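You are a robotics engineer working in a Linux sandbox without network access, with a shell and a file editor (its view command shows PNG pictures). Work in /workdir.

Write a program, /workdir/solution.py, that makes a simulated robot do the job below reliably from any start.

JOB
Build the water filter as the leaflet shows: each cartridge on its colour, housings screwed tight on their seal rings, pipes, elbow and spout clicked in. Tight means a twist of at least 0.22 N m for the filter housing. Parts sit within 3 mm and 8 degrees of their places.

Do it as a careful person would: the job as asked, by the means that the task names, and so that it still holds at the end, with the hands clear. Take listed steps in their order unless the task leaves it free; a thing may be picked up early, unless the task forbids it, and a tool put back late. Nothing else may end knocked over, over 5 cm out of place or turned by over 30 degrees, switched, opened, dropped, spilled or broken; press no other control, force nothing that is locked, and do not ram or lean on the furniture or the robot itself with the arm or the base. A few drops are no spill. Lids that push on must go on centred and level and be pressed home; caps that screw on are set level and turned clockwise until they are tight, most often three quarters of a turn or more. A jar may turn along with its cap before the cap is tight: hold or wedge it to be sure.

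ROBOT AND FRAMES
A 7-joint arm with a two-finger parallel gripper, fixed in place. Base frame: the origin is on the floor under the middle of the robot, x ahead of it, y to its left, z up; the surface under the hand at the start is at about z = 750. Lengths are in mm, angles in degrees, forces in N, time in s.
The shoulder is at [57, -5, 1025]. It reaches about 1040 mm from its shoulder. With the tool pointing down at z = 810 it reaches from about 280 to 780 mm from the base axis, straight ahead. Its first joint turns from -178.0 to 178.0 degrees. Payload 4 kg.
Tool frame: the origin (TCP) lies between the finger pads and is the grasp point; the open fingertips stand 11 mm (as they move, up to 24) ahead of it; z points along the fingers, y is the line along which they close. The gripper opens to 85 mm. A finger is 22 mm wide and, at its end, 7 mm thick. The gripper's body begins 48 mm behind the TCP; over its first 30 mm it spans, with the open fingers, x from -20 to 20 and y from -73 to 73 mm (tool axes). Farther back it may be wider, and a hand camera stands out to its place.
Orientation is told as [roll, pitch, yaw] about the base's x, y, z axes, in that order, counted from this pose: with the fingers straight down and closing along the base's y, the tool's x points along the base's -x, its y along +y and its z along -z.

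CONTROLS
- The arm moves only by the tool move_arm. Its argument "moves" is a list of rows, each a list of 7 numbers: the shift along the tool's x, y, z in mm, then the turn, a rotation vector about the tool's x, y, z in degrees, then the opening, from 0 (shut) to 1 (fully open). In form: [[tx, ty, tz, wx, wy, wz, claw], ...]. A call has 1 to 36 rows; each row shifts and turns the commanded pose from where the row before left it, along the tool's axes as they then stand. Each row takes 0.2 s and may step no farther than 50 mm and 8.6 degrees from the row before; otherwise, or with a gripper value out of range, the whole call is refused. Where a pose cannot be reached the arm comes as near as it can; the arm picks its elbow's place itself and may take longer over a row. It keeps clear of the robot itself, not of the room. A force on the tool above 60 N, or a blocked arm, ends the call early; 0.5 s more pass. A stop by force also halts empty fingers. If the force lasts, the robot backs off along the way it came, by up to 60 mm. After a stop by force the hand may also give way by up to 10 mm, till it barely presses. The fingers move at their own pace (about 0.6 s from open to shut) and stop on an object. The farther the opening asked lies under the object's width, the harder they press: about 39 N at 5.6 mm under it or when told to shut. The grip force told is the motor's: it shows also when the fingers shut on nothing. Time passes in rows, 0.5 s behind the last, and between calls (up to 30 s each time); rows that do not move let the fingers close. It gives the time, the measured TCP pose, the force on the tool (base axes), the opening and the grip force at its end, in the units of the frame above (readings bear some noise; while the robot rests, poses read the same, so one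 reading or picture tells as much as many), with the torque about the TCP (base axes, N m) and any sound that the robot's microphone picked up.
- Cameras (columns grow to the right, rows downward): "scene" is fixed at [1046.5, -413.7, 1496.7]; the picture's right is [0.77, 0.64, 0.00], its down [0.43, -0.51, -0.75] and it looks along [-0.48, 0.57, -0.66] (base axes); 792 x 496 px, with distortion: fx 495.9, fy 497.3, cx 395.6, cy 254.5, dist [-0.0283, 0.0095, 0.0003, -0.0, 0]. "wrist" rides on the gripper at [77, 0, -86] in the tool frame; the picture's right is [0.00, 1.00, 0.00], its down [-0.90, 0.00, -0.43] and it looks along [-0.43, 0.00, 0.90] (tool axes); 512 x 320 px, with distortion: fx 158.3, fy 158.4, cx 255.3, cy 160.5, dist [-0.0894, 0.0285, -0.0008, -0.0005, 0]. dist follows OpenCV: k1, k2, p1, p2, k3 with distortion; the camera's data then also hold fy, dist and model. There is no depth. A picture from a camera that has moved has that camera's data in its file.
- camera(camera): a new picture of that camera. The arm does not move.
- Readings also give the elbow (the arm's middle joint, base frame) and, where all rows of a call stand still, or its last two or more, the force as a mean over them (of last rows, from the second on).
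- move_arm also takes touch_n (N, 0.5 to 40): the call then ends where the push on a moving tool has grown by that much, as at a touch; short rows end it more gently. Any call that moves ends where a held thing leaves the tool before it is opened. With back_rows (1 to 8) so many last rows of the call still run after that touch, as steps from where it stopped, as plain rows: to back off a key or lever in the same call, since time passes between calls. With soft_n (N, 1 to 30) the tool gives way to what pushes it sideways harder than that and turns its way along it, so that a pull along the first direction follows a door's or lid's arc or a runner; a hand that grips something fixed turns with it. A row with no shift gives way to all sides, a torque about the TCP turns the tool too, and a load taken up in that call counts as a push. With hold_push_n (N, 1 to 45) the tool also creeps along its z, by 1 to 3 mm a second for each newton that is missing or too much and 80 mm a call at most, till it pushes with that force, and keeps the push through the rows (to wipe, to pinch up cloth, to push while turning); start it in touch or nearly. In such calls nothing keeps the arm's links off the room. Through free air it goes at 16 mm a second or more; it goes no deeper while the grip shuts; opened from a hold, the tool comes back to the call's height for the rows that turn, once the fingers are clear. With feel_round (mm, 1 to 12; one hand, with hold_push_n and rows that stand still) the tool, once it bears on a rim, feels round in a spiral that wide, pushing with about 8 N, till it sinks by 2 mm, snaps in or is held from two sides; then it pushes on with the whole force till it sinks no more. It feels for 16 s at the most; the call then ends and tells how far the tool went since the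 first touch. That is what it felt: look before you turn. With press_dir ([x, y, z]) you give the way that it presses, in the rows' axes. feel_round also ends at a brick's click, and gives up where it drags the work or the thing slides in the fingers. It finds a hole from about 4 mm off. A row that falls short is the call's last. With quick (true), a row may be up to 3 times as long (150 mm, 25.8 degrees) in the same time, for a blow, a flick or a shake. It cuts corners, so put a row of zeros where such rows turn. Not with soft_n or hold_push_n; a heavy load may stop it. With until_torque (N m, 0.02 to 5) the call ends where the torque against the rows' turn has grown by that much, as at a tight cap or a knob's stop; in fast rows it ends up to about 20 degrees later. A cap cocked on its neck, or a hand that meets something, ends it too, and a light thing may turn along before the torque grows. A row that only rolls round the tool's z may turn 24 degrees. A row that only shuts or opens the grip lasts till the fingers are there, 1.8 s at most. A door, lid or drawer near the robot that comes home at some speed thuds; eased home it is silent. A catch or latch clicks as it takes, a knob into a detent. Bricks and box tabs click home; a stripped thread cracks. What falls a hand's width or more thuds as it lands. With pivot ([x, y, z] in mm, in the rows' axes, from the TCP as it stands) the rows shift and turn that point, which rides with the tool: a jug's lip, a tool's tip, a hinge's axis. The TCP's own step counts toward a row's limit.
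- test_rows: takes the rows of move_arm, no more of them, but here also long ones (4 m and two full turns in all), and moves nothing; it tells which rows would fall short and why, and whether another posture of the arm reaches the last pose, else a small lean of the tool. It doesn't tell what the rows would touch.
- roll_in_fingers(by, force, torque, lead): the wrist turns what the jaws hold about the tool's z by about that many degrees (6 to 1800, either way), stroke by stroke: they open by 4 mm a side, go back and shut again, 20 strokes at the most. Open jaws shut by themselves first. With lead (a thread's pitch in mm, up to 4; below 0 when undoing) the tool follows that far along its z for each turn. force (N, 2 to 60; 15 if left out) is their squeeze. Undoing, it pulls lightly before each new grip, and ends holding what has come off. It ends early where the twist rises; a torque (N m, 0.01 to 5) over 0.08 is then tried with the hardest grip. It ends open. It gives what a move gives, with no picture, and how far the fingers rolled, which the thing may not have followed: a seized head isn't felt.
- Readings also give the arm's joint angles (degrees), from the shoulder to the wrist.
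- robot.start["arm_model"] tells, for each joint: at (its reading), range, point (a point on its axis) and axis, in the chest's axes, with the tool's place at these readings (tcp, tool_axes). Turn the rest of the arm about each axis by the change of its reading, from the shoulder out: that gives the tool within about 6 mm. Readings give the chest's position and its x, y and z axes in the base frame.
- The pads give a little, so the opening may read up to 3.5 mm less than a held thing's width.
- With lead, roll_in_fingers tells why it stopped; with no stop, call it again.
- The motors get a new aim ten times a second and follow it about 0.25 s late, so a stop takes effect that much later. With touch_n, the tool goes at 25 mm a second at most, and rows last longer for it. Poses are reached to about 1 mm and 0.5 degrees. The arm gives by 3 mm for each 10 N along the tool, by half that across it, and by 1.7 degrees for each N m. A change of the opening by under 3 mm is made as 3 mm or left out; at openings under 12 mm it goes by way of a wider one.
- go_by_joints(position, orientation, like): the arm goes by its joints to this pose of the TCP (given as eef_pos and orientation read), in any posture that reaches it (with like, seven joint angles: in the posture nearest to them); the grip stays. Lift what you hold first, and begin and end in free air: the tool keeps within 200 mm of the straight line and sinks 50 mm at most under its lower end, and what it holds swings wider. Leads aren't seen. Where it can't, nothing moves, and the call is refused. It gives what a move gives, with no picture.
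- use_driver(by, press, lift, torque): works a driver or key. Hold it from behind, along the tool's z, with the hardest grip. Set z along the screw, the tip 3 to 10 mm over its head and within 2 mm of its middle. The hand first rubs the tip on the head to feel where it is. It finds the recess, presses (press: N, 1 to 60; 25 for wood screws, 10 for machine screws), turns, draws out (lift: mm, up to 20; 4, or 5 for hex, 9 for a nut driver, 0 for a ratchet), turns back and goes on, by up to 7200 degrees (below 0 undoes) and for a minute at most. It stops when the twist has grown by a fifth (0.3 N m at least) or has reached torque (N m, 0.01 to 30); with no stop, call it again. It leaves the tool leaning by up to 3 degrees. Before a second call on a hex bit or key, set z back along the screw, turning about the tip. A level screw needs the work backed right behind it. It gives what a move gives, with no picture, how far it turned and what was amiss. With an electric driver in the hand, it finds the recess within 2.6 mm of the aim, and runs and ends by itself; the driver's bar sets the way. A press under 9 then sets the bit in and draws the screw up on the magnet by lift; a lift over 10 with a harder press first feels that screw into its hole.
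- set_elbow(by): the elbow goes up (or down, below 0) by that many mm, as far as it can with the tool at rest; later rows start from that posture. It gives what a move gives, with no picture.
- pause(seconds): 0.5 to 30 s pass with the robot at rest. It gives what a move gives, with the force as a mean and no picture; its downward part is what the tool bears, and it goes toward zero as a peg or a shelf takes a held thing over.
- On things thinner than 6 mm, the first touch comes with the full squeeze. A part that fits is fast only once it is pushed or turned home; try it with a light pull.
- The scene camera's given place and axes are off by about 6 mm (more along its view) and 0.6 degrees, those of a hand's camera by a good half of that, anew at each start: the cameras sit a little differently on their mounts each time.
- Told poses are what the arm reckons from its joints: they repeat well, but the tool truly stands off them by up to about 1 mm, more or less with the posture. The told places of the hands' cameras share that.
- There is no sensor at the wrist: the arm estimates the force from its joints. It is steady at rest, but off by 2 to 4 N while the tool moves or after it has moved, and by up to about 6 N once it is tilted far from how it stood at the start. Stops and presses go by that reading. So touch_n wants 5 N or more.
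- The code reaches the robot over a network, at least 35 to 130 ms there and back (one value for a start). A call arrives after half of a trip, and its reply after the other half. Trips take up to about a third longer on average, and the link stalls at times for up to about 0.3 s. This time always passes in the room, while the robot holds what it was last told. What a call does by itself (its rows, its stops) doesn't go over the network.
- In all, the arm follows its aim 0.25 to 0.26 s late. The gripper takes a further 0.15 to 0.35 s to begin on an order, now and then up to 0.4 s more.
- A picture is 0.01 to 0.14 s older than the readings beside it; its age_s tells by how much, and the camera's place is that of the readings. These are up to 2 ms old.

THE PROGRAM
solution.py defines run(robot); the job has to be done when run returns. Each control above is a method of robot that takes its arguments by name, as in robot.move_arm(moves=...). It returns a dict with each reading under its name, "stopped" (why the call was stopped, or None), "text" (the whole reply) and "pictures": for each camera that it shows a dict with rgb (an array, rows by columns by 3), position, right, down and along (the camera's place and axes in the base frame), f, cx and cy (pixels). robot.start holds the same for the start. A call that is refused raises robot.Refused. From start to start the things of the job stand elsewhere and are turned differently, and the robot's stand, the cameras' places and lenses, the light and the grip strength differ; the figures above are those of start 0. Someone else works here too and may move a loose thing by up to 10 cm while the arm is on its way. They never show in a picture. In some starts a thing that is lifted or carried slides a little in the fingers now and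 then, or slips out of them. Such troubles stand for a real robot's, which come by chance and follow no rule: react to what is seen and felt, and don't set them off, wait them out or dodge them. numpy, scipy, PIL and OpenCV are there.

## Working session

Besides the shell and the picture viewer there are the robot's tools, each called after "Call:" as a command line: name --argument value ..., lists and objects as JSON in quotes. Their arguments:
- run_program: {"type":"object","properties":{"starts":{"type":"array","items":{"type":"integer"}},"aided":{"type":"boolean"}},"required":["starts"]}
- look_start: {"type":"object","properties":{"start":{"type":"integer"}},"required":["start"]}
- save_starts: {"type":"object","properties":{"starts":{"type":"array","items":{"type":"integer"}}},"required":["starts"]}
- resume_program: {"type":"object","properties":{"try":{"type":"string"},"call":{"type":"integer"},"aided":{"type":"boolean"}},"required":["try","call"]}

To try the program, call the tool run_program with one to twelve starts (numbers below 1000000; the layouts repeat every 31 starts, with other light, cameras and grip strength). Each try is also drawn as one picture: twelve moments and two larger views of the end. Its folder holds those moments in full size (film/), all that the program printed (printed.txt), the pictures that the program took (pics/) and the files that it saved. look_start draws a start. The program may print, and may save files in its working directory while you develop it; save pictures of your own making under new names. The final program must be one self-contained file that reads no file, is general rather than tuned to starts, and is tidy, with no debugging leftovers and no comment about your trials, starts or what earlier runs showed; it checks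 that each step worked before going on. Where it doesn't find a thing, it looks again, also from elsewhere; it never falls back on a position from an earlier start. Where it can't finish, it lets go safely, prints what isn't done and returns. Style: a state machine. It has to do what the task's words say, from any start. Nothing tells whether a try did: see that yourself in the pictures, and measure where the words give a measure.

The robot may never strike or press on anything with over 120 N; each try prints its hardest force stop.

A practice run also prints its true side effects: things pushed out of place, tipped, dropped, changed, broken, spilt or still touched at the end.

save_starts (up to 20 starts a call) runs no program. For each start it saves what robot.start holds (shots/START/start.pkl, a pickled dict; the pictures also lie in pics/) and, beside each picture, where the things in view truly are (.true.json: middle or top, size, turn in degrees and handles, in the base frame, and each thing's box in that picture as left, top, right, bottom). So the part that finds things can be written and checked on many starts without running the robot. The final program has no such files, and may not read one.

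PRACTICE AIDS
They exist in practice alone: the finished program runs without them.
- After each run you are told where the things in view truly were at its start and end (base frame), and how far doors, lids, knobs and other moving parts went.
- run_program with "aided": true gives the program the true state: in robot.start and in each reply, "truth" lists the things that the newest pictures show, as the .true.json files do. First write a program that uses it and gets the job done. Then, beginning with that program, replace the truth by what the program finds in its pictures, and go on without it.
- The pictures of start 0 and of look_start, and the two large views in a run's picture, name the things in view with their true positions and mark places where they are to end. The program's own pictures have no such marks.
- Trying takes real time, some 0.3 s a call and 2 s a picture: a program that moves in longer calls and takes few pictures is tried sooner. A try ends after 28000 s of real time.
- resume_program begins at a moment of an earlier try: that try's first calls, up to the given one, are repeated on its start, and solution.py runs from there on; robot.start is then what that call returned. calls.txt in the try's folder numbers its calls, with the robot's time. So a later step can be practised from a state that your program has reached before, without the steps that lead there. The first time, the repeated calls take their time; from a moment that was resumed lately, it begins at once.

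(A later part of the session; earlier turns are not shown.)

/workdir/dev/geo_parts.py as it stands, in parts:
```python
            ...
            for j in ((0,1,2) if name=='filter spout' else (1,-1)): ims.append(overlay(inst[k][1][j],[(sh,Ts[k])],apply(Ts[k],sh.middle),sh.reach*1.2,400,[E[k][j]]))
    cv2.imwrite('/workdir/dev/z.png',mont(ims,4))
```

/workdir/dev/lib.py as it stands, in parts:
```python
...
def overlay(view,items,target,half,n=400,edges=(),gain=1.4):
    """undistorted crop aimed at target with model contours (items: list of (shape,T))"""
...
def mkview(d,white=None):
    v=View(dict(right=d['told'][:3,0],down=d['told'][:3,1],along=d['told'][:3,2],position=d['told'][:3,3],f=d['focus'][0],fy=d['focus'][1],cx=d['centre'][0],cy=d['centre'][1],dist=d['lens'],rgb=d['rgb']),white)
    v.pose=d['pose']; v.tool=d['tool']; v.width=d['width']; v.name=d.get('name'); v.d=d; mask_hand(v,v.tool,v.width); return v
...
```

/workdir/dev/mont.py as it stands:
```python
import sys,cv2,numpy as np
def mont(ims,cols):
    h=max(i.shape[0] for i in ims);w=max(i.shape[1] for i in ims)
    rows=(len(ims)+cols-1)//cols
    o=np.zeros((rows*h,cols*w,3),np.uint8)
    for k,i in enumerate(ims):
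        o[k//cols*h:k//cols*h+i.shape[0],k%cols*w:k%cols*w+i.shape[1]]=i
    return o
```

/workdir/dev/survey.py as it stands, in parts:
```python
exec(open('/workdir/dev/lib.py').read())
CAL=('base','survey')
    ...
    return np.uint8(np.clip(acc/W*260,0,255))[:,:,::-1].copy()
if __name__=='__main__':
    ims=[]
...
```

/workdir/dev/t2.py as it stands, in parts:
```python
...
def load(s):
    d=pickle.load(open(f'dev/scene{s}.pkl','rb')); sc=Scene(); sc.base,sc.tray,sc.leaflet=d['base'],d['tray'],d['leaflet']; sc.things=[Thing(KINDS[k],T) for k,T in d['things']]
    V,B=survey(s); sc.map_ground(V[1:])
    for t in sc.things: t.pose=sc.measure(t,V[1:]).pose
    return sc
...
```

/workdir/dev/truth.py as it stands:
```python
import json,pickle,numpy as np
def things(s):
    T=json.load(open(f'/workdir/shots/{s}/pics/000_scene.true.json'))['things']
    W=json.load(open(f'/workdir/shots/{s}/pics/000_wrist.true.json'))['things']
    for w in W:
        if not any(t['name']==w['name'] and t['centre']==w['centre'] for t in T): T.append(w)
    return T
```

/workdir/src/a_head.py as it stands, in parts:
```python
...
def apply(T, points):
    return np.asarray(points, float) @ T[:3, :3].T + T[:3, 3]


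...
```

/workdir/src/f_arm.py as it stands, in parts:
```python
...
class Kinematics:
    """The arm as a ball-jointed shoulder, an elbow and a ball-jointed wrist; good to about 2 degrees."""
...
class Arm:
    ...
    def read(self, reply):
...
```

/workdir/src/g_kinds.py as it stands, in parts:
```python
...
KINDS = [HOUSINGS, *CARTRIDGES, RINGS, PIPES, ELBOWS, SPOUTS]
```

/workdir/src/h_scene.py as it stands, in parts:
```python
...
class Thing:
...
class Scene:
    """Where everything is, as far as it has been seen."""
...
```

Call:
run_program --starts '[0,6,26,29]'

```text
start 0: the program ran to its end; ended at 1038 s after 773 calls; force stops 0; side effects: none; picture: runs/010_start0/film.png
truly, at the start (base frame, mm): filter base middle [637.0, 296.0, 781.0], turned -46.0 degrees; seal ring middle [465.0, 260.0, 766.0], turned -46.0 degrees; sediment cartridge middle [415.0, 374.0, 805.0], turned 34.0 degrees; seal ring middle [531.0, 193.0, 766.0], turned -46.0 degrees; carbon cartridge middle [383.0, 532.0, 805.0], turned -155.0 degrees; seal ring middle [598.0, 125.0, 766.0], turned -46.0 degrees; mineral cartridge middle [295.0, 381.0, 805.0], turned 29.0 degrees; filter housing middle [865.0, 148.0, 818.0], turned 127.0 degrees; filter housing middle [756.0, 102.0, 818.0], turned 76.0 degrees; filter housing middle [718.0, -25.0, 818.0], turned -10.0 degrees; link pipe middle [536.0, 577.0, 769.0], turned -122.0 degrees; link pipe middle [426.0, 306.0, 773.0], turned -122.0 degrees; inlet elbow middle [375.0, 466.0, 763.0], turned 71.0 degrees; filter spout middle [919.0, 46.0, 761.0], turned -122.0 degrees; filter kit tray middle [594.0, 254.0, 770.0], turned -46.0 degrees
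truly, at the end (base frame, mm): filter base middle [637.0, 297.0, 781.0], turned -46.0 degrees; seal ring middle [465.0, 261.0, 766.0], turned -46.0 degrees; sediment cartridge middle [415.0, 374.0, 805.0], turned 34.0 degrees; seal ring middle [531.0, 193.0, 766.0], turned -46.0 degrees; carbon cartridge middle [383.0, 532.0, 805.0], turned -155.0 degrees; seal ring middle [598.0, 125.0, 766.0], turned -46.0 degrees; mineral cartridge middle [295.0, 381.0, 805.0], turned 29.0 degrees; filter housing middle [866.0, 148.0, 818.0], turned 127.0 degrees; filter housing middle [756.0, 102.0, 818.0], turned 76.0 degrees; filter housing middle [718.0, -25.0, 818.0], turned -10.0 degrees; link pipe middle [538.0, 582.0, 768.0], turned -121.0 degrees; link pipe middle [578.0, 298.0, 812.0], turned -46.0 degrees; inlet elbow middle [376.0, 466.0, 763.0], turned 71.0 degrees; filter spout middle [919.0, 46.0, 761.0], turned -122.0 degrees; filter leaflet middle [821.0, 488.0, 883.0], turned -39.0 degrees; filter kit tray middle [594.0, 255.0, 770.0], turned -46.0 degrees
done 0 t=1038 real=1015 0:SEAT: the pipe does not click in | 0:CHECK: the pipe is not in its seat | 0:CARRY: a move ended early: out of reach | 0:CARRY: a move ended early: out of reach | 0:RECOVER: a move ended early: out of reach | 0:CARRY: a move ended early: out of reach | 0:RECOVER: a move ended early: out of reach | 0:CARRY: a move ended early: out of reach | 0:RECOVER: a move ended early: out of reach | 0:Not done: pipe, pipe, elbow, seal ring, seal ring, seal ring, sediment cartridge, carbon c

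start 6: the program ran to its end; ended at 692 s after 486 calls; force stops 0; side effects: none; picture: runs/010_start6/film.png
truly, at the start (base frame, mm): filter base middle [568.0, 299.0, 781.0], turned -45.0 degrees; seal ring middle [396.0, 262.0, 766.0], turned -45.0 degrees; sediment cartridge middle [376.0, 382.0, 805.0], turned 161.0 degrees; seal ring middle [463.0, 194.0, 766.0], turned -45.0 degrees; carbon cartridge middle [327.0, 468.0, 805.0], turned 122.0 degrees; seal ring middle [530.0, 127.0, 766.0], turned -45.0 degrees; mineral cartridge middle [236.0, 358.0, 805.0], turned -78.0 degrees; filter housing middle [778.0, 177.0, 818.0], turned -164.0 degrees; filter housing middle [703.0, 120.0, 818.0], turned -143.0 degrees; filter housing middle [694.0, -21.0, 818.0], turned 63.0 degrees; link pipe middle [402.0, 493.0, 773.0], turned -142.0 degrees; link pipe middle [276.0, 540.0, 771.0], turned 180.0 degrees; inlet elbow middle [350.0, 584.0, 766.0], turned 55.0 degrees; filter spout middle [790.0, 175.0, 767.0], turned -139.0 degrees; filter kit tray middle [525.0, 257.0, 770.0], turned -45.0 degrees
truly, at the end (base frame, mm): filter base middle [568.0, 299.0, 781.0], turned -45.0 degrees; seal ring middle [396.0, 262.0, 766.0], turned -45.0 degrees; sediment cartridge middle [376.0, 382.0, 805.0], turned 161.0 degrees; seal ring middle [463.0, 195.0, 766.0], turned -45.0 degrees; carbon cartridge middle [327.0, 468.0, 805.0], turned 122.0 degrees; seal ring middle [530.0, 127.0, 766.0], turned -45.0 degrees; mineral cartridge middle [236.0, 358.0, 805.0], turned -78.0 degrees; filter housing middle [778.0, 177.0, 818.0], turned -164.0 degrees; filter housing middle [703.0, 120.0, 818.0], turned -143.0 degrees; filter housing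 middle [694.0, -21.0, 818.0], turned 63.0 degrees; link pipe middle [568.0, 240.0, 812.0], turned -45.0 degrees; link pipe middle [508.0, 300.0, 811.0], turned 135.0 degrees; inlet elbow middle [467.0, 351.0, 804.0], turned -170.0 degrees; filter spout middle [790.0, 175.0, 767.0], turned -139.0 degrees
done 2 t=692 real=721 2:LOCATE: a elbow is no longer where it was | 2:SURVEY: no elbow is found | 2:SURVEY: no elbow is found | 2:SURVEY: no elbow is found | 2:Not done: elbow, seal ring, seal ring, seal ring, sediment cartridge, carbon cartridge, mi

start 26: the program ran to its end; ended at 829 s after 605 calls; force stops 0; side effects: none; picture: runs/010_start26/film.png
truly, at the start (base frame, mm): filter base middle [462.0, 334.0, 781.0], turned -45.0 degrees; seal ring middle [290.0, 297.0, 766.0], turned -45.0 degrees; sediment cartridge middle [193.0, 445.0, 805.0], turned 27.0 degrees; seal ring middle [357.0, 230.0, 766.0], turned -45.0 degrees; carbon cartridge middle [256.0, 465.0, 805.0], turned 140.0 degrees; seal ring middle [424.0, 163.0, 766.0], turned -45.0 degrees; mineral cartridge middle [211.0, 530.0, 805.0], turned 63.0 degrees; filter housing middle [660.0, 169.0, 818.0], turned 43.0 degrees; filter housing middle [581.0, 25.0, 818.0], turned -129.0 degrees; filter housing middle [535.0, 117.0, 818.0], turned -77.0 degrees; link pipe middle [320.0, 520.0, 773.0], turned 162.0 degrees; link pipe middle [115.0, 515.0, 765.0], turned 116.0 degrees; inlet elbow middle [132.0, 406.0, 763.0], turned -165.0 degrees; filter spout middle [754.0, 89.0, 769.0], turned 125.0 degrees; filter kit tray middle [419.0, 292.0, 770.0], turned -45.0 degrees
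truly, at the end (base frame, mm): filter base middle [463.0, 335.0, 781.0], turned -45.0 degrees; seal ring middle [290.0, 296.0, 766.0], turned -43.0 degrees; sediment cartridge middle [46.0, 623.0, 800.0], turned 43.0 degrees; seal ring middle [357.0, 230.0, 766.0], turned -45.0 degrees; carbon cartridge middle [256.0, 465.0, 805.0], turned 140.0 degrees; seal ring middle [418.0, 410.0, 793.0], turned -20.0 degrees; mineral cartridge middle [669.0, -140.0, 800.0], turned -29.0 degrees; filter housing middle [660.0, 169.0, 818.0], turned 43.0 degrees; filter housing middle [582.0, 26.0, 818.0], turned -129.0 degrees; filter housing middle [536.0, 117.0, 818.0], turned -77.0 degrees; link pipe middle [403.0, 335.0, 811.0], turned 135.0 degrees; link pipe middle [463.0, 275.0, 811.0], turned -45.0 degrees; inlet elbow middle [332.0, 406.0, 811.0], turned -45.0 degrees; filter spout middle [754.0, 89.0, 769.0], turned 126.0 degrees; filter kit tray middle [420.0, 292.0, 770.0], turned -45.0 degrees; filter leaflet middle [666.0, 500.0, 883.0], turned -42.0 degrees
done 3 t=828 real=921 1:SEAT: the pipe does not click in | 3:Not done: seal ring, seal ring, seal ring, sediment cartridge, carbon cartridge, mineral c

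start 29: the program ran to its end; ended at 527 s after 405 calls; force stops 0; side effects: none; picture: runs/010_start29/film.png
truly, at the start (base frame, mm): filter base middle [532.0, 264.0, 781.0], turned -45.0 degrees; seal ring middle [361.0, 226.0, 766.0], turned -45.0 degrees; sediment cartridge middle [327.0, 308.0, 805.0], turned 125.0 degrees; seal ring middle [428.0, 159.0, 766.0], turned -45.0 degrees; carbon cartridge middle [320.0, 397.0, 805.0], turned 132.0 degrees; seal ring middle [495.0, 92.0, 766.0], turned -45.0 degrees; mineral cartridge middle [208.0, 406.0, 805.0], turned 61.0 degrees; filter housing middle [687.0, 126.0, 818.0], turned -139.0 degrees; filter housing middle [584.0, 38.0, 818.0], turned 34.0 degrees; filter housing middle [675.0, -67.0, 818.0], turned 81.0 degrees; link pipe middle [407.0, 412.0, 773.0], turned 81.0 degrees; link pipe middle [392.0, 279.0, 773.0], turned 130.0 degrees; inlet elbow middle [120.0, 340.0, 758.0], turned -109.0 degrees; filter spout middle [600.0, -96.0, 766.0], turned -53.0 degrees; filter kit tray middle [490.0, 221.0, 770.0], turned -45.0 degrees
truly, at the end (base frame, mm): filter base middle [533.0, 264.0, 781.0], turned -45.0 degrees; seal ring middle [361.0, 226.0, 766.0], turned -45.0 degrees; sediment cartridge middle [327.0, 308.0, 805.0], turned 125.0 degrees; seal ring middle [489.0, 340.0, 793.0], turned -58.0 degrees; carbon cartridge middle [320.0, 398.0, 805.0], turned 132.0 degrees; seal ring middle [495.0, 92.0, 766.0], turned -45.0 degrees; mineral cartridge middle [208.0, 406.0, 805.0], turned 61.0 degrees; filter housing middle [687.0, 126.0, 818.0], turned -139.0 degrees; filter housing middle [584.0, 38.0, 818.0], turned 34.0 degrees; filter housing middle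 [675.0, -67.0, 818.0], turned 81.0 degrees; link pipe middle [473.0, 265.0, 812.0], turned 135.0 degrees; link pipe middle [533.0, 204.0, 812.0], turned 135.0 degrees; inlet elbow middle [402.0, 336.0, 811.0], turned -48.0 degrees; filter spout middle [600.0, -96.0, 766.0], turned -53.0 degrees; filter kit tray middle [490.0, 222.0, 770.0], turned -45.0 degrees; filter leaflet middle [733.0, 426.0, 883.0], turned -46.0 degrees
done 3 t=526 real=604 0:FIND_KIT: the place is out of reach | 3:Not done: seal ring, seal ring, seal ring, sediment cartridge, carbon cartridge, mineral c
```

```bash
cd /workdir; grep -v '   \. ' runs/010_start29/log.txt | grep -v '  view' | cut -c1-170 | sed -n '1,6p;28,125p'
```

```text
0|0 FIND_KIT 0  real 0
10|21 PRINT FIND_KIT: the place is out of reach
10|21 RECOVER 0  real 18
11|23 FIND_KIT 0  real 19
69|102  cal [-1.3  1.3 -3.1  0.2  0.2  0. ]
69|102  base 0.89/1107 [0.03, -0.05, 0.39, -0.03, 0.05, -0.03]
102|157  inhand 0.79/114   [0.5 0.4 0.7 -0.0 1.1 0.3]
102|157  base 0.88/225 [-0.4, 0.28, 0.03, -0.02, -0.04, 0.02]
125|199 CHECK 0 pipe real 212
131|204  base 0.95/370 [-0.15, 0.35, 0.07, 0.05, -0.02, 0.02]
131|204  atseat 0.58/174 [-0.3 -0.7 -0.9 -3.5 0.2 -0.1]
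131|204 NEXT_STEP 1 pipe real 217
131|204 LOCATE 1 pipe real 217
138|211  measure pipe 0.82/144 moved [0.1 -0.5 -0.0] at [391.9 280.2 773.2] up [-0.0, 0.0, 1.0]
138|211 PLAN 1 pipe real 222
138|211  plan pipe final cost 1.7 w56 gc0.0 lean 14>15 r 486>575
138|211 PICK 1 pipe real 223
143|217  measure pipe 0.77/268 moved [0.2 0.1 -0.1] at [392.1 280.3 773.1] up [-0.0, -0.0, 1.0]
143|217  near 0.71/124 [0.1 0.2 -0.3]
151|227 CARRY 1 pipe real 236
153|228  inhand 0.77/124   [0.3 0.6 0.6 -0.2 -4.1 0.3]
156|233 SEAT 1 pipe real 242
158|234  inhand 0.87/127   [0.3 0.6 0.1 -0.2 -1.6 -4.7]
158|234  base 0.92/197 [0.18, -0.28, -0.13, -0.11, -0.0, 0.02]
164|239  inhand 0.88/127   [0.1 0.6 0.2 -0.5 -1.7 -5.0]
164|239  base 0.92/191 [0.14, -0.23, 0.15, -0.07, -0.02, -0.03]
185|268 CHECK 1 pipe real 293
191|272  base 0.94/301 [-0.09, 0.18, 0.21, -0.04, -0.03, 0.02]
191|272  atseat 0.56/192 [0.4 2.5 -1.0 5.1 -0.2 -0.8]
191|272 NEXT_STEP 2 elbow real 297
191|272 LOCATE 2 elbow real 297
198|282  measure carbon cartridge 0.00/0 moved [0.0 0.0 0.0] at [319.9 397.7 804.2] up [0.0, 0.0, 1.0]
198|282  measure elbow 0.83/140 moved [0.3 -0.1 1.2] at [119.3 341.4 757.6] up [-0.0, 1.0, -0.0]
198|282 PLAN 2 elbow real 304
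198|282  plan elbow park cost 9.8 w37 gc1.9 lean 0>0 r 351>643
198|282 PICK 2 elbow real 307
204|291  measure elbow 0.80/245 moved [0.7 -0.1 1.0] at [120.0 341.3 758.6] up [-0.0, 1.0, -0.0]
204|291  near 0.83/104 [0.1 -0.0 -0.3]
212|300 CARRY 2 elbow real 321
214|301  inhand 0.72/92 loose 0.75  [-0.8 0.0 0.9 -0.4 -1.2 1.4]
217|309 SET_DOWN 2 elbow real 328
219|310  inhand 0.80/93   [-0.8 0.1 1.5 -0.0 -0.3 1.1]
225|319 LOCATE 2 elbow real 336
233|326  measure elbow 0.94/136 moved [-0.9 0.4 -0.0] at [183.9 627.1 757.6] up [-0.0, 1.0, -0.0]
233|326 PLAN 2 elbow real 341
233|326  plan elbow final cost 4.5 w36 gc1.4 lean 60>30 r 648>539
233|326 PICK 2 elbow real 342
239|337  measure elbow 0.94/235 moved [-0.1 -0.2 0.4] at [183.8 627.0 758.0] up [0.01, 1.0, 0.09]
239|337  near 0.99/97 [0.0 -0.2 -0.3]
247|345 CARRY 2 elbow real 355
249|346  inhand 0.77/85   [0.7 0.5 1.6 -0.2 1.5 -0.0]
252|354 SEAT 2 elbow real 364
254|355  inhand 0.40/85 loose 0.42  [0.8 0.7 1.3 0.0 0.3 0.2]
254|355  base 0.84/125 [-0.15, -0.04, 0.22, -0.06, 0.01, 0.04]
260|360  inhand 0.48/87 loose 0.53  [1.8 0.6 0.7 -0.5 3.1 -0.8]
260|360  base 0.82/114 [0.39, -0.15, -0.06, -0.02, -0.01, 0.03]
280|392 CHECK 2 elbow real 435
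286|398  base 0.87/242 [-0.48, 0.24, -0.07, -0.02, 0.1, 0.05]
286|398  atseat 0.70/157 [1.0 0.7 -0.8 1.3 -2.4 -2.8]
286|398 NEXT_STEP 3 seal ring real 441
286|398 LOCATE 3 seal ring real 443
293|406  measure seal ring 1.00/198 moved [0.2 -0.6 -0.0] at [427.5 160.2 766.1] up [0.0, 0.0, 1.0]
293|406 PLAN 3 seal ring real 450
293|406  plan seal ring final cost 1.5 w6 gc0.0 lean 0>0 r 446>597
293|406 PICK 3 seal ring real 451
299|414  measure seal ring 0.99/331 moved [-0.0 -0.0 -0.0] at [427.5 160.2 766.1] up [0.0, -0.0, 1.0]
299|414  near 0.97/128 [-0.1 -0.3 -0.5]
307|423 CARRY 3 seal ring real 467
309|424  inhand 0.98/96   [-0.1 -0.5 1.2 0.5 -1.0 0.1]
312|429 SEAT 3 seal ring real 476
314|430  inhand 0.95/96   [-0.0 -0.5 1.1 0.6 -1.3 0.0]
314|430  base 0.96/106 [0.14, -0.1, -0.43, -0.03, 0.02, -0.01]
320|436  inhand 0.96/96   [-0.1 -0.4 1.1 0.7 -1.2 0.1]
320|436  base 0.94/92 [-0.17, -0.21, 0.0, -0.02, -0.09, -0.04]
329|446 CHECK 3 seal ring real 506
335|451  base 0.90/221 [0.02, 0.37, 0.34, 0.06, -0.03, 0.05]
335|451  atseat 0.84/237 [-0.4 -0.7 10.2 -0.9 11.7 3.0]
335|451 PRESS_RING 3 seal ring real 511
351|470 CHECK 3 seal ring real 544
357|475  base 0.89/214 [-0.08, -0.07, -0.08, 0.05, -0.01, 0.03]
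357|475  atseat 0.71/254 [0.3 -1.2 3.8 9.0 -3.1 -1.6]
357|475 PRESS_RING 3 seal ring real 549
375|496 CHECK 3 seal ring real 575
381|500  base 0.85/219 [0.04, 0.11, -0.23, 0.0, 0.02, 0.04]
381|500  atseat 0.73/254 [0.5 -1.0 3.3 8.6 -3.9 0.0]
381|500 PRESS_RING 3 seal ring real 579
397|520 CHECK 3 seal ring real 599
403|524  base 0.85/215 [-0.14, 0.09, 0.39, 0.05, -0.02, -0.02]
403|524  atseat 0.71/251 [-0.0 -1.2 4.1 9.3 -1.7 -1.3]
403|524 PRESS_RING 3 seal ring real 603
403|524 GIVE_UP 3 seal ring real 603
403|524 PRINT Not done: seal ring, seal ring, seal ring, sediment cartridge, carbon cartridge, mineral cartridge, housing, housing, housing, spout
403|524 RECOVER 3 seal ring real 603
```

```bash
cd /workdir; cat > dev/lv.py <<'E'
exec(open('/workdir/dev/lib.py').read())
def lv(run,n):
    d=pickle.load(open(f'/workdir/runs/{run}/v/{n}.pkl','rb')); v=mkview(d,d['white']); v.n=n; return v
def lscene(run,name):
    d=pickle.load(open(f'/workdir/runs/{run}/v/{name}.pkl','rb')); sc=Scene(); sc.base,sc.tray,sc.leaflet,sc.ground=d['base'],d['tray'],d['leaflet'],d['ground']
    sc.things=[Thing(KINDS[k],T,m) for k,T,m in d['things']]; kin=Kinematics.__new__(Kinematics); kin.__dict__=d['kin']; return sc,kin,(sc.things[d['part']] if d['part'] is not None else None),d
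if __name__=='__main__' and len(sys.argv)>2 and sys.argv[1].isdigit():
    # lv.py cols run:n[:half[:x,y,z]] ...   crop round the step's part with its believed pose
    ims=[]
    for a in sys.argv[2:]:
        r,n,*k=a.split(':'); v=lv(r,n); d=v.d
        if k and k[0]=='f': im=cv2.convertScaleAbs(v.rgb[:,:,::-1],alpha=1.3)
        else:
            if 'load' in d: sh,T=KINDS[d['load'][0]].shape,v.tool@d['load'][1]
            else: kk,T=d['things'][d['part'] or 0]; sh=KINDS[kk].shape
            c=apply(T,sh.middle) if len(k)<2 else np.array(k[1].split(','),float)
            im=overlay(v,[(sh,T)] if len(k)<2 else [],c,float(k[0]) if k else sh.reach*1.6,n=330,gain=1.2)
        cv2.putText(im,a[4:],(5,15),0,0.45,(0,0,255),1); ims.append(im)
    cv2.imwrite('/workdir/dev/z.png',mont(ims,int(sys.argv[1])))
E
L=runs/010_start29/log.txt; grep -n -A3 'CHECK 3' $L | grep view | head -3; sed -n '/SEAT 3/,/CHECK 3/p' $L | head -60 | grep -v -e paus | cut -c1-200 | tail -12;  sed -n '/PRESS_RING/,/CHECK/p' $L | head -18 | cut -c1-150 | tail -9; grep -e view -e CHECK -e SEAT $L | tr '\n' ' ' | sed 's/[0-9]*|[0-9]* *//g; s/view //g; s/real [0-9]*//g' | tail -c 500
```

```text
425-331|447   view 58
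451-353|471   view 60
479-377|497   view 62
318|435    . move 2 {'touch_n': 9} p [473.6 362.6 838.8] F [-0.8 2.4 -1.3] Mz -0.13 w 6.8   
320|436   view 57
320|436  inhand 0.96/96   [-0.1 -0.4 1.1 0.7 -1.2 0.1]
320|436  base 0.94/92 [-0.17, -0.21, 0.0, -0.02, -0.09, -0.04]
321|437    . move 2 {'touch_n': 9} p [474.8 362.9 836.0] F [-1.8 1.8 0.9] Mz -0.17 w 6.8   
322|438    . move 2 {'touch_n': 9} p [473.4 363.4 834.7] F [-1.0 2.6 -0.4] Mz -0.06 w 6.8   
323|439    . move 2 {'touch_n': 9} p [474.4 363.5 836.1] F [-1.2 2.7 -1.1] Mz -0.08 w 6.8   
324|440    . move 2 {'touch_n': 9} p [474.0 363.5 835.2] F [-0.7 1.4 -0.5] Mz -0.05 w 6.8   
326|442    . move 4 {'touch_n': 6} p [474.4 363.6 832.6] F [-1.1 1.8 2.0] Mz 0.01 w 6.8 stopped in row 4: the force on the tool changed by as much as was asked; the commanded pose now lies on the row'
328|445    . move 1  p [474.5 363.5 832.5] F [-0.7 1.8 1.2] Mz 0.04 w 20.9   
329|446    . move 4  p [473.3 363.8 877.4] F [-1.8 1.3 -1.3] Mz 0.05 w 20.9   
329|446 CHECK 3 seal ring real 506
344|462    . paus 0  p [487.7 340.3 832.7] F [-1.0 1.5 -0.3] Mz 0.14 w 50.8   
345|464    . move 11 {'touch_n': 12} p [487.0 340.4 816.7] F [-2.9 0.9 7.3] Mz 0.20 w 51.1   
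346|465    . paus 0  p [487.0 340.4 816.7] F [-2.9 1.0 7.4] Mz 0.20 w 51.1   
347|466    . move 1  p [487.1 340.3 816.9] F [-1.5 1.9 3.0] Mz 0.21 w 50.8   
348|467    . paus 0  p [487.1 340.3 816.9] F [-1.5 1.9 3.1] Mz 0.21 w 50.8   
349|468    . move 1  p [487.0 340.3 816.9] F [-1.2 2.4 1.2] Mz 0.20 w 50.8   
350|469    . paus 0  p [487.0 340.3 817.0] F [-1.2 2.4 1.0] Mz 0.21 w 50.8   
351|470    . move 3  p [487.2 340.8 861.7] F [-0.7 2.3 -0.9] Mz 0.19 w 50.8   
351|470 CHECK 3 seal ring real 544
1 2 3 4 5 6 7 8 9 10 11 12 13 14 15 16 17 18 19 20 21 22 23 24 25 26 SEAT 0 pipe  27 28 CHECK 0 pipe  29 30 31 32 33 34 SEAT 1 pipe  35 36 CHECK 1 pipe  37 38 39 40 41 42 43 44 45 46 47 SEAT 2 elbow  48 49 CHECK 2 elbow  50 51 52 53 54 55 SEAT 3 seal ring  56 57 CHECK 3 seal ring  58 59 CHECK 3 seal ring  60 61 CHECK 3 seal ring  62 63 CHECK 3 seal ring  64 65 
```

```bash
cd /workdir; grep -m1 -o 'stopped in row 4.*' runs/010_start29/log.txt; R=010_start29; python3 dev/lv.py 4 $R:57 $R:58 $R:60:45:489,340,793 $R:61:45:489,340,793 $R:34 $R:36 $R:37 $R:49
```

```text
stopped in row 4: the force on the tool changed by as much as was asked; the commanded pose now lies on the row's line, as far along as the tool got  
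```

View /workdir/dev/z.png

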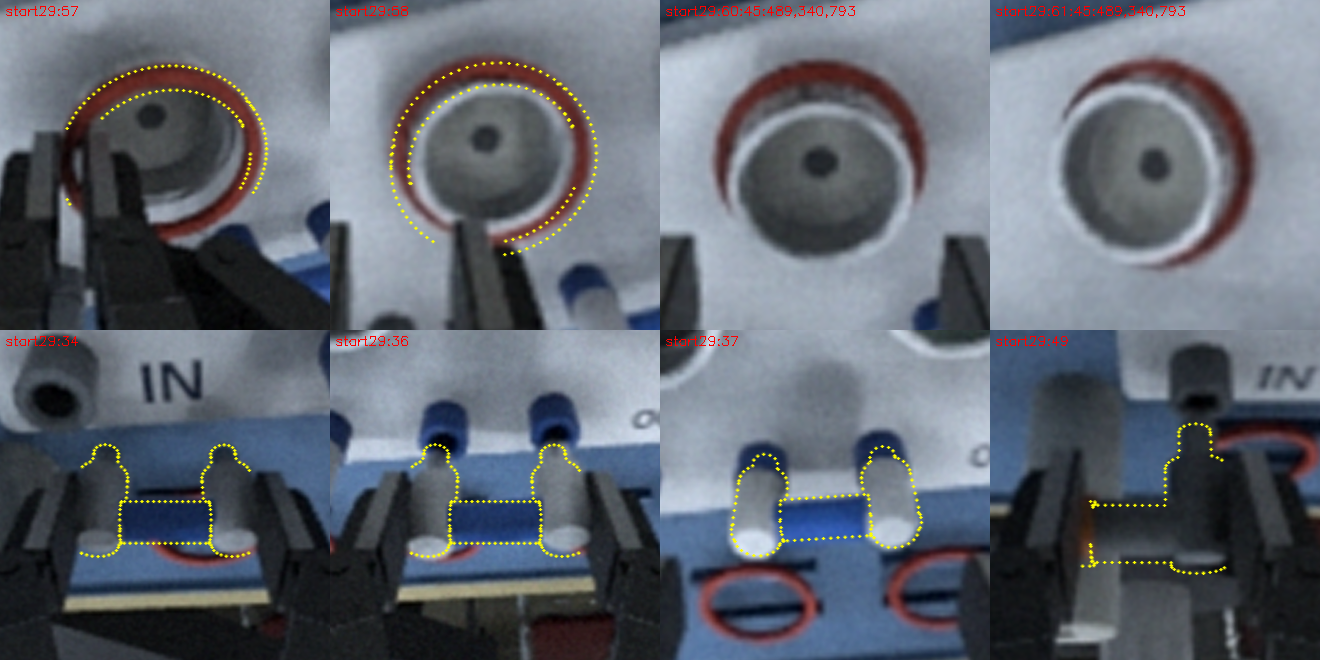

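```bash
cd /workdir; L=runs/010_start0/log.txt; sed -n '/NEXT_STEP 0/,$p' $L | head -75 | grep -v paus | cut -c1-150; echo ....; grep -B7 'CARRY: a move' $L | head -9 | cut -c1-330
```

```text
49|67 NEXT_STEP 0 pipe real 79
49|67 LOCATE 0 pipe real 79
50|87    . move 1  p [800.0 70.2 952.0] F [1.4 -2.1 1.1] Mz 0.23 w 85.2   
51|90    . move 14  p [341.9 346.7 916.8] F [-1.0 -0.4 1.2] Mz -0.08 w 85.2   
53|91   view 17
54|92    . move 4  p [435.3 220.6 917.0] F [-0.6 -2.5 -0.7] Mz 0.03 w 85.2   
56|94   view 18
56|94  measure pipe 0.96/153 moved [0.2 -0.2 1.0] at [425.8 306.6 773.2] up [0.0, 0.0, 1.0]
56|94 PLAN 0 pipe real 94
56|94  plan pipe final cost 0.2 w56 gc0.0 lean 0>0 r 524>649
56|94 PICK 0 pipe real 94
57|96    . move 1  p [435.3 220.4 916.9] F [-1.1 -2.8 -1.0] Mz 0.03 w 66.0   
58|99    . move 13  p [425.7 307.0 916.7] F [0.9 -1.6 0.8] Mz -0.01 w 66.0   
59|100    . move 2  p [426.2 306.2 839.2] F [0.2 -2.6 0.4] Mz -0.05 w 66.3   
61|101   view 19
61|101  measure pipe 0.95/259 moved [0.0 -0.2 -0.0] at [425.8 306.4 773.1] up [0.0, 0.0, 1.0]
61|101  near 0.94/108 [0.1 -0.2 0.3]
62|102    . move 1  p [425.4 306.6 807.5] F [0.8 -0.5 0.4] Mz 0.00 w 66.3   
63|103    . move 2 {'touch_n': 9} p [425.7 306.4 792.7] F [-1.0 -1.8 0.1] Mz 0.15 w 66.0   
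64|104    . move 2 {'touch_n': 9} p [425.6 306.7 794.2] F [-0.9 -2.2 -0.2] Mz 0.11 w 66.3   
65|105    . move 2 {'touch_n': 9} p [425.9 306.7 793.0] F [0.3 -2.2 0.5] Mz 0.15 w 66.0   
66|106    . move 2 {'touch_n': 9} p [426.0 306.8 793.2] F [0.3 -2.2 0.5] Mz 0.17 w 66.0   
67|107    . move 1  p [426.4 306.3 793.2] F [0.2 -2.1 0.8] Mz 0.16 w 56.1   
69|110    . move 3  p [425.9 305.5 813.7] F [0.6 -0.8 2.3] Mz -0.12 w 56.1   
69|110 CARRY 0 pipe real 108
71|110   view 20
71|110  inhand 0.75/112 loose 0.75  [-0.4 0.5 -0.4 -0.1 -2.5 -0.6]
72|112    . move 5  p [426.4 305.8 937.8] F [0.0 -1.3 0.8] Mz -0.05 w 56.1   
73|116    . move 13  p [577.9 298.3 936.7] F [-0.1 -2.6 0.8] Mz 0.08 w 56.1   
74|117    . move 4  p [577.6 298.5 858.0] F [0.3 -0.9 1.7] Mz 0.00 w 56.1   
74|117 SEAT 0 pipe real 116
76|118   view 21
76|118  inhand 0.71/114 loose 0.72  [-0.6 0.4 -0.2 0.2 0.7 -0.2]
76|118  base 0.89/223 [0.39, -0.66, 0.04, 0.02, 0.06, -0.03]
77|119    . move 2 {'touch_n': 9} p [578.1 298.4 848.7] F [-1.5 -1.0 1.2] Mz 0.09 w 56.1   
78|120    . move 2 {'touch_n': 9} p [578.2 298.3 848.9] F [-1.4 -0.8 1.8] Mz 0.03 w 56.1   
79|121    . move 2 {'touch_n': 9} p [578.3 298.2 849.9] F [-0.5 -0.4 2.0] Mz 0.02 w 56.1   
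80|122    . move 2 {'touch_n': 9} p [577.8 299.0 848.7] F [0.3 0.3 1.3] Mz 0.04 w 56.1   
82|123   view 22
82|123  inhand 0.73/114 loose 0.77  [-0.6 0.5 -0.2 0.1 0.9 -0.3]
82|123  base 0.84/213 [0.03, 0.01, 0.04, -0.03, 0.05, 0.01]
83|124    . move 2 {'touch_n': 9} p [578.1 298.0 845.2] F [0.6 0.3 1.7] Mz 0.13 w 56.1   
84|126    . move 2 {'touch_n': 9} p [578.8 298.6 845.0] F [0.4 0.0 1.7] Mz 0.08 w 56.1   
85|126    . move 2 {'touch_n': 9} p [577.7 298.1 845.0] F [0.4 0.9 1.1] Mz 0.03 w 56.1   
86|127    . move 2 {'touch_n': 9} p [578.7 298.5 845.5] F [0.3 0.8 1.2] Mz 0.05 w 56.1   
88|130    . move 10 {'touch_n': 6} p [578.3 297.9 840.4] F [-0.6 -0.1 2.5] Mz 0.00 w 56.1 stopped in row 7: the force on the tool changed by as much a
89|148    . move 3 {'hold_push_n': 7, 'feel_round': 4} p [578.4 298.9 834.8] F [-0.5 -1.4 7.6] Mz -0.64 w 56.1   []
91|149    . move 1  p [578.6 298.9 835.0] F [-3.2 -4.3 4.2] Mz -0.73 w 56.1   
93|151    . move 1  p [578.6 298.9 835.0] F [-3.2 -4.3 4.3] Mz -0.71 w 56.1   
95|153    . move 1  p [578.7 298.9 835.0] F [-2.7 -4.3 2.8] Mz -0.70 w 56.1   
97|155    . move 3 {'touch_n': 6} p [578.7 298.9 835.0] F [-4.0 -5.1 7.1] Mz -0.77 w 56.1   
98|156    . move 3  p [578.8 299.1 835.0] F [-5.3 -5.9 11.6] Mz -0.63 w 56.1   
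99|157    . move 3  p [579.2 299.6 834.8] F [-6.3 -6.6 15.6] Mz -0.51 w 56.1   
100|158    . move 3  p [579.6 300.0 834.2] F [-6.8 -6.9 19.4] Mz -0.38 w 56.1   
101|160    . move 3  p [579.8 300.2 834.0] F [-7.8 -7.6 22.5] Mz -0.30 w 56.1   
102|161    . move 3  p [579.8 300.4 833.6] F [-7.4 -7.8 26.6] Mz -0.16 w 56.1   
103|162    . move 3  p [580.4 300.9 831.0] F [-6.2 -7.1 27.1] Mz 0.08 w 56.1   
104|163    . move 3  p [580.7 301.4 830.2] F [-5.9 -7.1 29.1] Mz 0.06 w 56.1   
105|164    . move 3  p [581.7 301.9 825.6] F [-3.6 -7.1 26.5] Mz 0.15 w 56.1   
106|165    . move 3  p [581.8 302.0 825.3] F [-5.2 -8.3 31.4] Mz 0.18 w 56.1   
107|166    . move 3  p [581.8 302.0 825.3] F [-4.9 -8.0 34.4] Mz 0.18 w 56.1   
109|169    . move 4  p [581.9 302.0 825.3] F [-0.4 -5.3 16.4] Mz 0.13 w 56.1   
....
379|509 CARRY 0 pipe real 563
380|510    . paus 0  p [543.5 589.2 812.3] F [-0.6 -0.6 -0.3] Mz -0.10 w 15.9   
381|510   view 91
381|510  inhand 0.71/55 loose 0.77  [-0.6 0.6 -0.4 0.7 0.7 0.2]
382|512    . move 6  p [544.1 589.6 942.8] F [0.1 -1.5 0.2] Mz 0.01 w 15.9   
383|516    . move 15  p [589.3 288.4 942.1] F [0.9 -2.2 -0.9] Mz 0.19 w 15.9   
384|517    . move 4  p [589.6 290.5 871.4] F [-2.8 -4.8 16.0] Mz 0.19 w 15.9   
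384|517 PRINT CARRY: a move ended early: out of reach
--
```

```bash
cd /workdir; L=runs/010_start6/log.txt; sed -n '/NEXT_STEP 2/,/RECOVER/p' $L | grep -v paus | cut -c1-140 | tail -42
```

```text
188|286    . move 2 {'touch_n': 9} p [365.4 573.8 777.9] F [0.2 0.2 0.2] Mz -0.04 w 47.1   
189|287    . move 2 {'touch_n': 9} p [365.1 575.0 779.3] F [0.4 0.7 0.1] Mz -0.15 w 47.1   
190|288    . move 2 {'touch_n': 9} p [365.6 573.5 779.0] F [0.4 1.4 1.1] Mz 0.00 w 47.1   
191|290    . move 1  p [365.6 573.5 778.8] F [0.5 1.1 1.2] Mz -0.05 w 37.3   
193|292    . move 3  p [365.0 574.3 799.2] F [1.2 0.7 -0.3] Mz -0.23 w 37.3   
193|292 CARRY 2 elbow real 330
195|293   view 36
195|293  inhand 0.71/82 loose 0.78  [-0.4 0.2 0.5 -0.6 1.4 1.1]
196|295    . move 6  p [365.0 573.7 923.6] F [1.5 -0.3 -1.5] Mz -0.16 w 37.3   
197|303    . move 36  p [448.4 367.3 937.5] F [0.2 1.5 -0.8] Mz -0.07 w 37.3   
198|304    . move 3  p [459.2 348.8 934.9] F [0.3 1.5 -1.3] Mz 0.05 w 37.3   
199|306    . move 4  p [458.1 348.6 855.2] F [0.8 0.1 1.1] Mz -0.03 w 37.3   
199|306 SEAT 2 elbow real 343
201|307   view 37
201|307  inhand 0.75/76 loose 0.74  [-0.1 0.2 -0.2 -1.0 -1.8 1.2]
201|307  base 0.75/76 [-0.71, 0.67, 0.42, -0.11, -0.03, -0.11]
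202|309    . move 2 {'touch_n': 9} p [458.4 351.9 847.3] F [1.2 0.4 1.3] Mz -0.02 w 37.3   
203|310    . move 2 {'touch_n': 9} p [458.8 350.8 846.1] F [1.2 0.3 0.6] Mz 0.08 w 37.3   
204|311    . move 2 {'touch_n': 9} p [458.7 351.7 847.3] F [0.9 0.4 0.4] Mz 0.01 w 37.3   
205|312    . move 2 {'touch_n': 9} p [458.6 351.7 847.3] F [0.9 0.3 0.6] Mz 0.01 w 37.3   
207|313   view 38
207|313  inhand 0.67/78 loose 0.69  [-0.2 0.4 -0.2 -1.1 -1.6 1.2]
207|313  base 0.70/79 [0.02, -0.21, -0.03, -0.08, -0.05, 0.06]
208|314    . move 2 {'touch_n': 9} p [457.9 350.6 842.9] F [1.4 0.9 0.7] Mz 0.11 w 37.3   
209|315    . move 2 {'touch_n': 9} p [457.9 351.4 842.7] F [1.5 0.7 0.5] Mz 0.15 w 37.3   
210|316    . move 2 {'touch_n': 9} p [458.8 350.9 842.7] F [1.8 0.8 0.2] Mz 0.01 w 37.3   
211|317    . move 2 {'touch_n': 9} p [458.8 350.8 842.8] F [1.7 0.3 0.1] Mz 0.01 w 37.3   
213|320    . move 5 {'touch_n': 6} p [458.0 351.4 837.4] F [1.8 0.8 3.6] Mz 0.04 w 37.3   
215|322    . move 1  p [458.0 351.3 837.1] F [2.3 1.5 1.2] Mz 0.01 w 37.3   
217|324    . move 1  p [457.9 351.3 837.1] F [2.0 1.0 0.5] Mz 0.02 w 46.7   
218|325    . move 4  p [465.1 321.4 869.5] F [0.2 1.8 -1.2] Mz -0.09 w 46.7   
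218|325 LOCATE 2 elbow real 377
219|327    . move 1  p [464.9 321.5 869.5] F [0.1 1.5 -1.2] Mz -0.11 w 85.1   
220|328    . move 2  p [464.8 321.4 916.8] F [0.1 0.9 -1.3] Mz -0.02 w 85.1   
221|332    . move 16  p [366.0 404.2 914.5] F [0.1 -0.1 0.2] Mz 0.03 w 85.1   
223|333   view 39
224|335    . move 5  p [466.7 279.8 914.4] F [-0.7 0.6 -0.4] Mz 0.09 w 85.1   
226|336   view 40
226|336  measure elbow 0.21/141 moved [5.4 -2.4 -1.9] at [458.9 365.6 818.1] up [-0.1, 0.06, 0.99]
226|336  search elbow [] MISSING
226|336 PRINT LOCATE: a elbow is no longer where it was
226|336 RECOVER 2 elbow real 386
```

```bash
cd /workdir; for s in 29 26 6; do echo "== $s"; awk '/SEAT/{p=1} /CHECK|LOCATE|RECOVER/{p=0} p' runs/010_start$s/log.txt | grep -E "SEAT|touch_n': 6|feel|move 3  |PRINT" | sed -E "s/^[0-9|]+ +//; s/\. move [0-9]+ +//; s/p \[[-0-9.]+ [-0-9.]+ ([0-9.]+)\] F \[([-0-9.]+) ([-0-9.]+) ([-0-9.]+)\] Mz [-0-9.]+ w [0-9.]+/\1:\4/; s/stopped in.*/STOP/; s/\{'touch_n': 6\}/T/; s/real.*//; s/\{'hold.*4\}/FEEL/" | tr '\n' ' ' | sed 's/SEAT/\nSEAT/g; s/  */ /g'; echo; done; R=010_start6; python3 dev/lv.py 4 $R:38:50 $R:39:50:465,352,805 $R:40:50:465,352,805 010_start0:22:50 
```

```text
== 29

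SEAT 0 pipe T 840.7:1.4 STOP FEEL 834.9:6.9 [] T 835.1:0.0 STOP 835.1:5.7 835.1:11.2 834.1:14.3 830.3:13.2 snap 830.3:18.8 
SEAT 1 pipe T 841.1:1.2 STOP FEEL 836.0:6.3 STOP T 836.0:0.3 STOP 836.0:5.5 835.2:10.3 834.5:13.4 830.0:12.3 snap 829.8:17.4 
SEAT 2 elbow T 841.0:0.4 STOP FEEL 834.4:6.8 STOP T 834.4:1.3 STOP 834.3:6.5 834.1:11.8 833.4:14.8 829.4:13.8 snap 
SEAT 3 seal ring T 832.6:2.0 STOP 
== 26

SEAT 0 pipe T 838.5:-1.7 STOP 838.4:3.7 837.3:7.0 836.5:11.1 835.4:15.8 831.5:15.4 snap 831.5:20.9 
SEAT 1 pipe T 840.6:0.5 STOP FEEL 834.4:6.8 STOP T 834.3:0.2 STOP 834.3:6.4 833.6:10.6 833.5:15.3 833.2:20.5 831.6:24.5 830.0:26.9 827.2:27.8 826.9:32.5 PRINT 
SEAT: the pipe does not click in 
SEAT 1 pipe T 839.0:1.9 STOP FEEL 834.3:6.8 STOP T 834.3:-0.4 STOP 834.3:4.8 834.1:10.2 829.7:9.9 snap 829.6:12.3 829.2:16.9 
SEAT 2 elbow T 835.9:0.4 STOP FEEL 831.7:6.3 STOP T 831.8:1.9 
SEAT 2 elbow T 836.6:0.3 STOP FEEL 829.5:6.0 STOP T 831.2:-4.1 
SEAT 2 elbow T 841.6:0.3 STOP 841.6:5.9 840.9:10.6 840.2:14.7 836.1:12.4 snap 836.1:18.1 
SEAT 3 seal ring T 832.2:5.8 
== 6

SEAT 0 pipe T 842.1:0.3 STOP FEEL 835.2:6.0 [] T 835.3:-1.0 STOP 835.2:4.1 835.1:8.9 834.3:12.7 830.1:10.9 snap 830.1:16.4 
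SEAT 1 pipe T 839.5:-0.1 STOP FEEL 833.1:6.7 STOP T 833.1:0.3 STOP 833.0:4.8 833.0:9.4 831.9:12.9 828.3:11.6 snap 828.1:16.1 
SEAT 2 elbow T 837.4:3.6 
```

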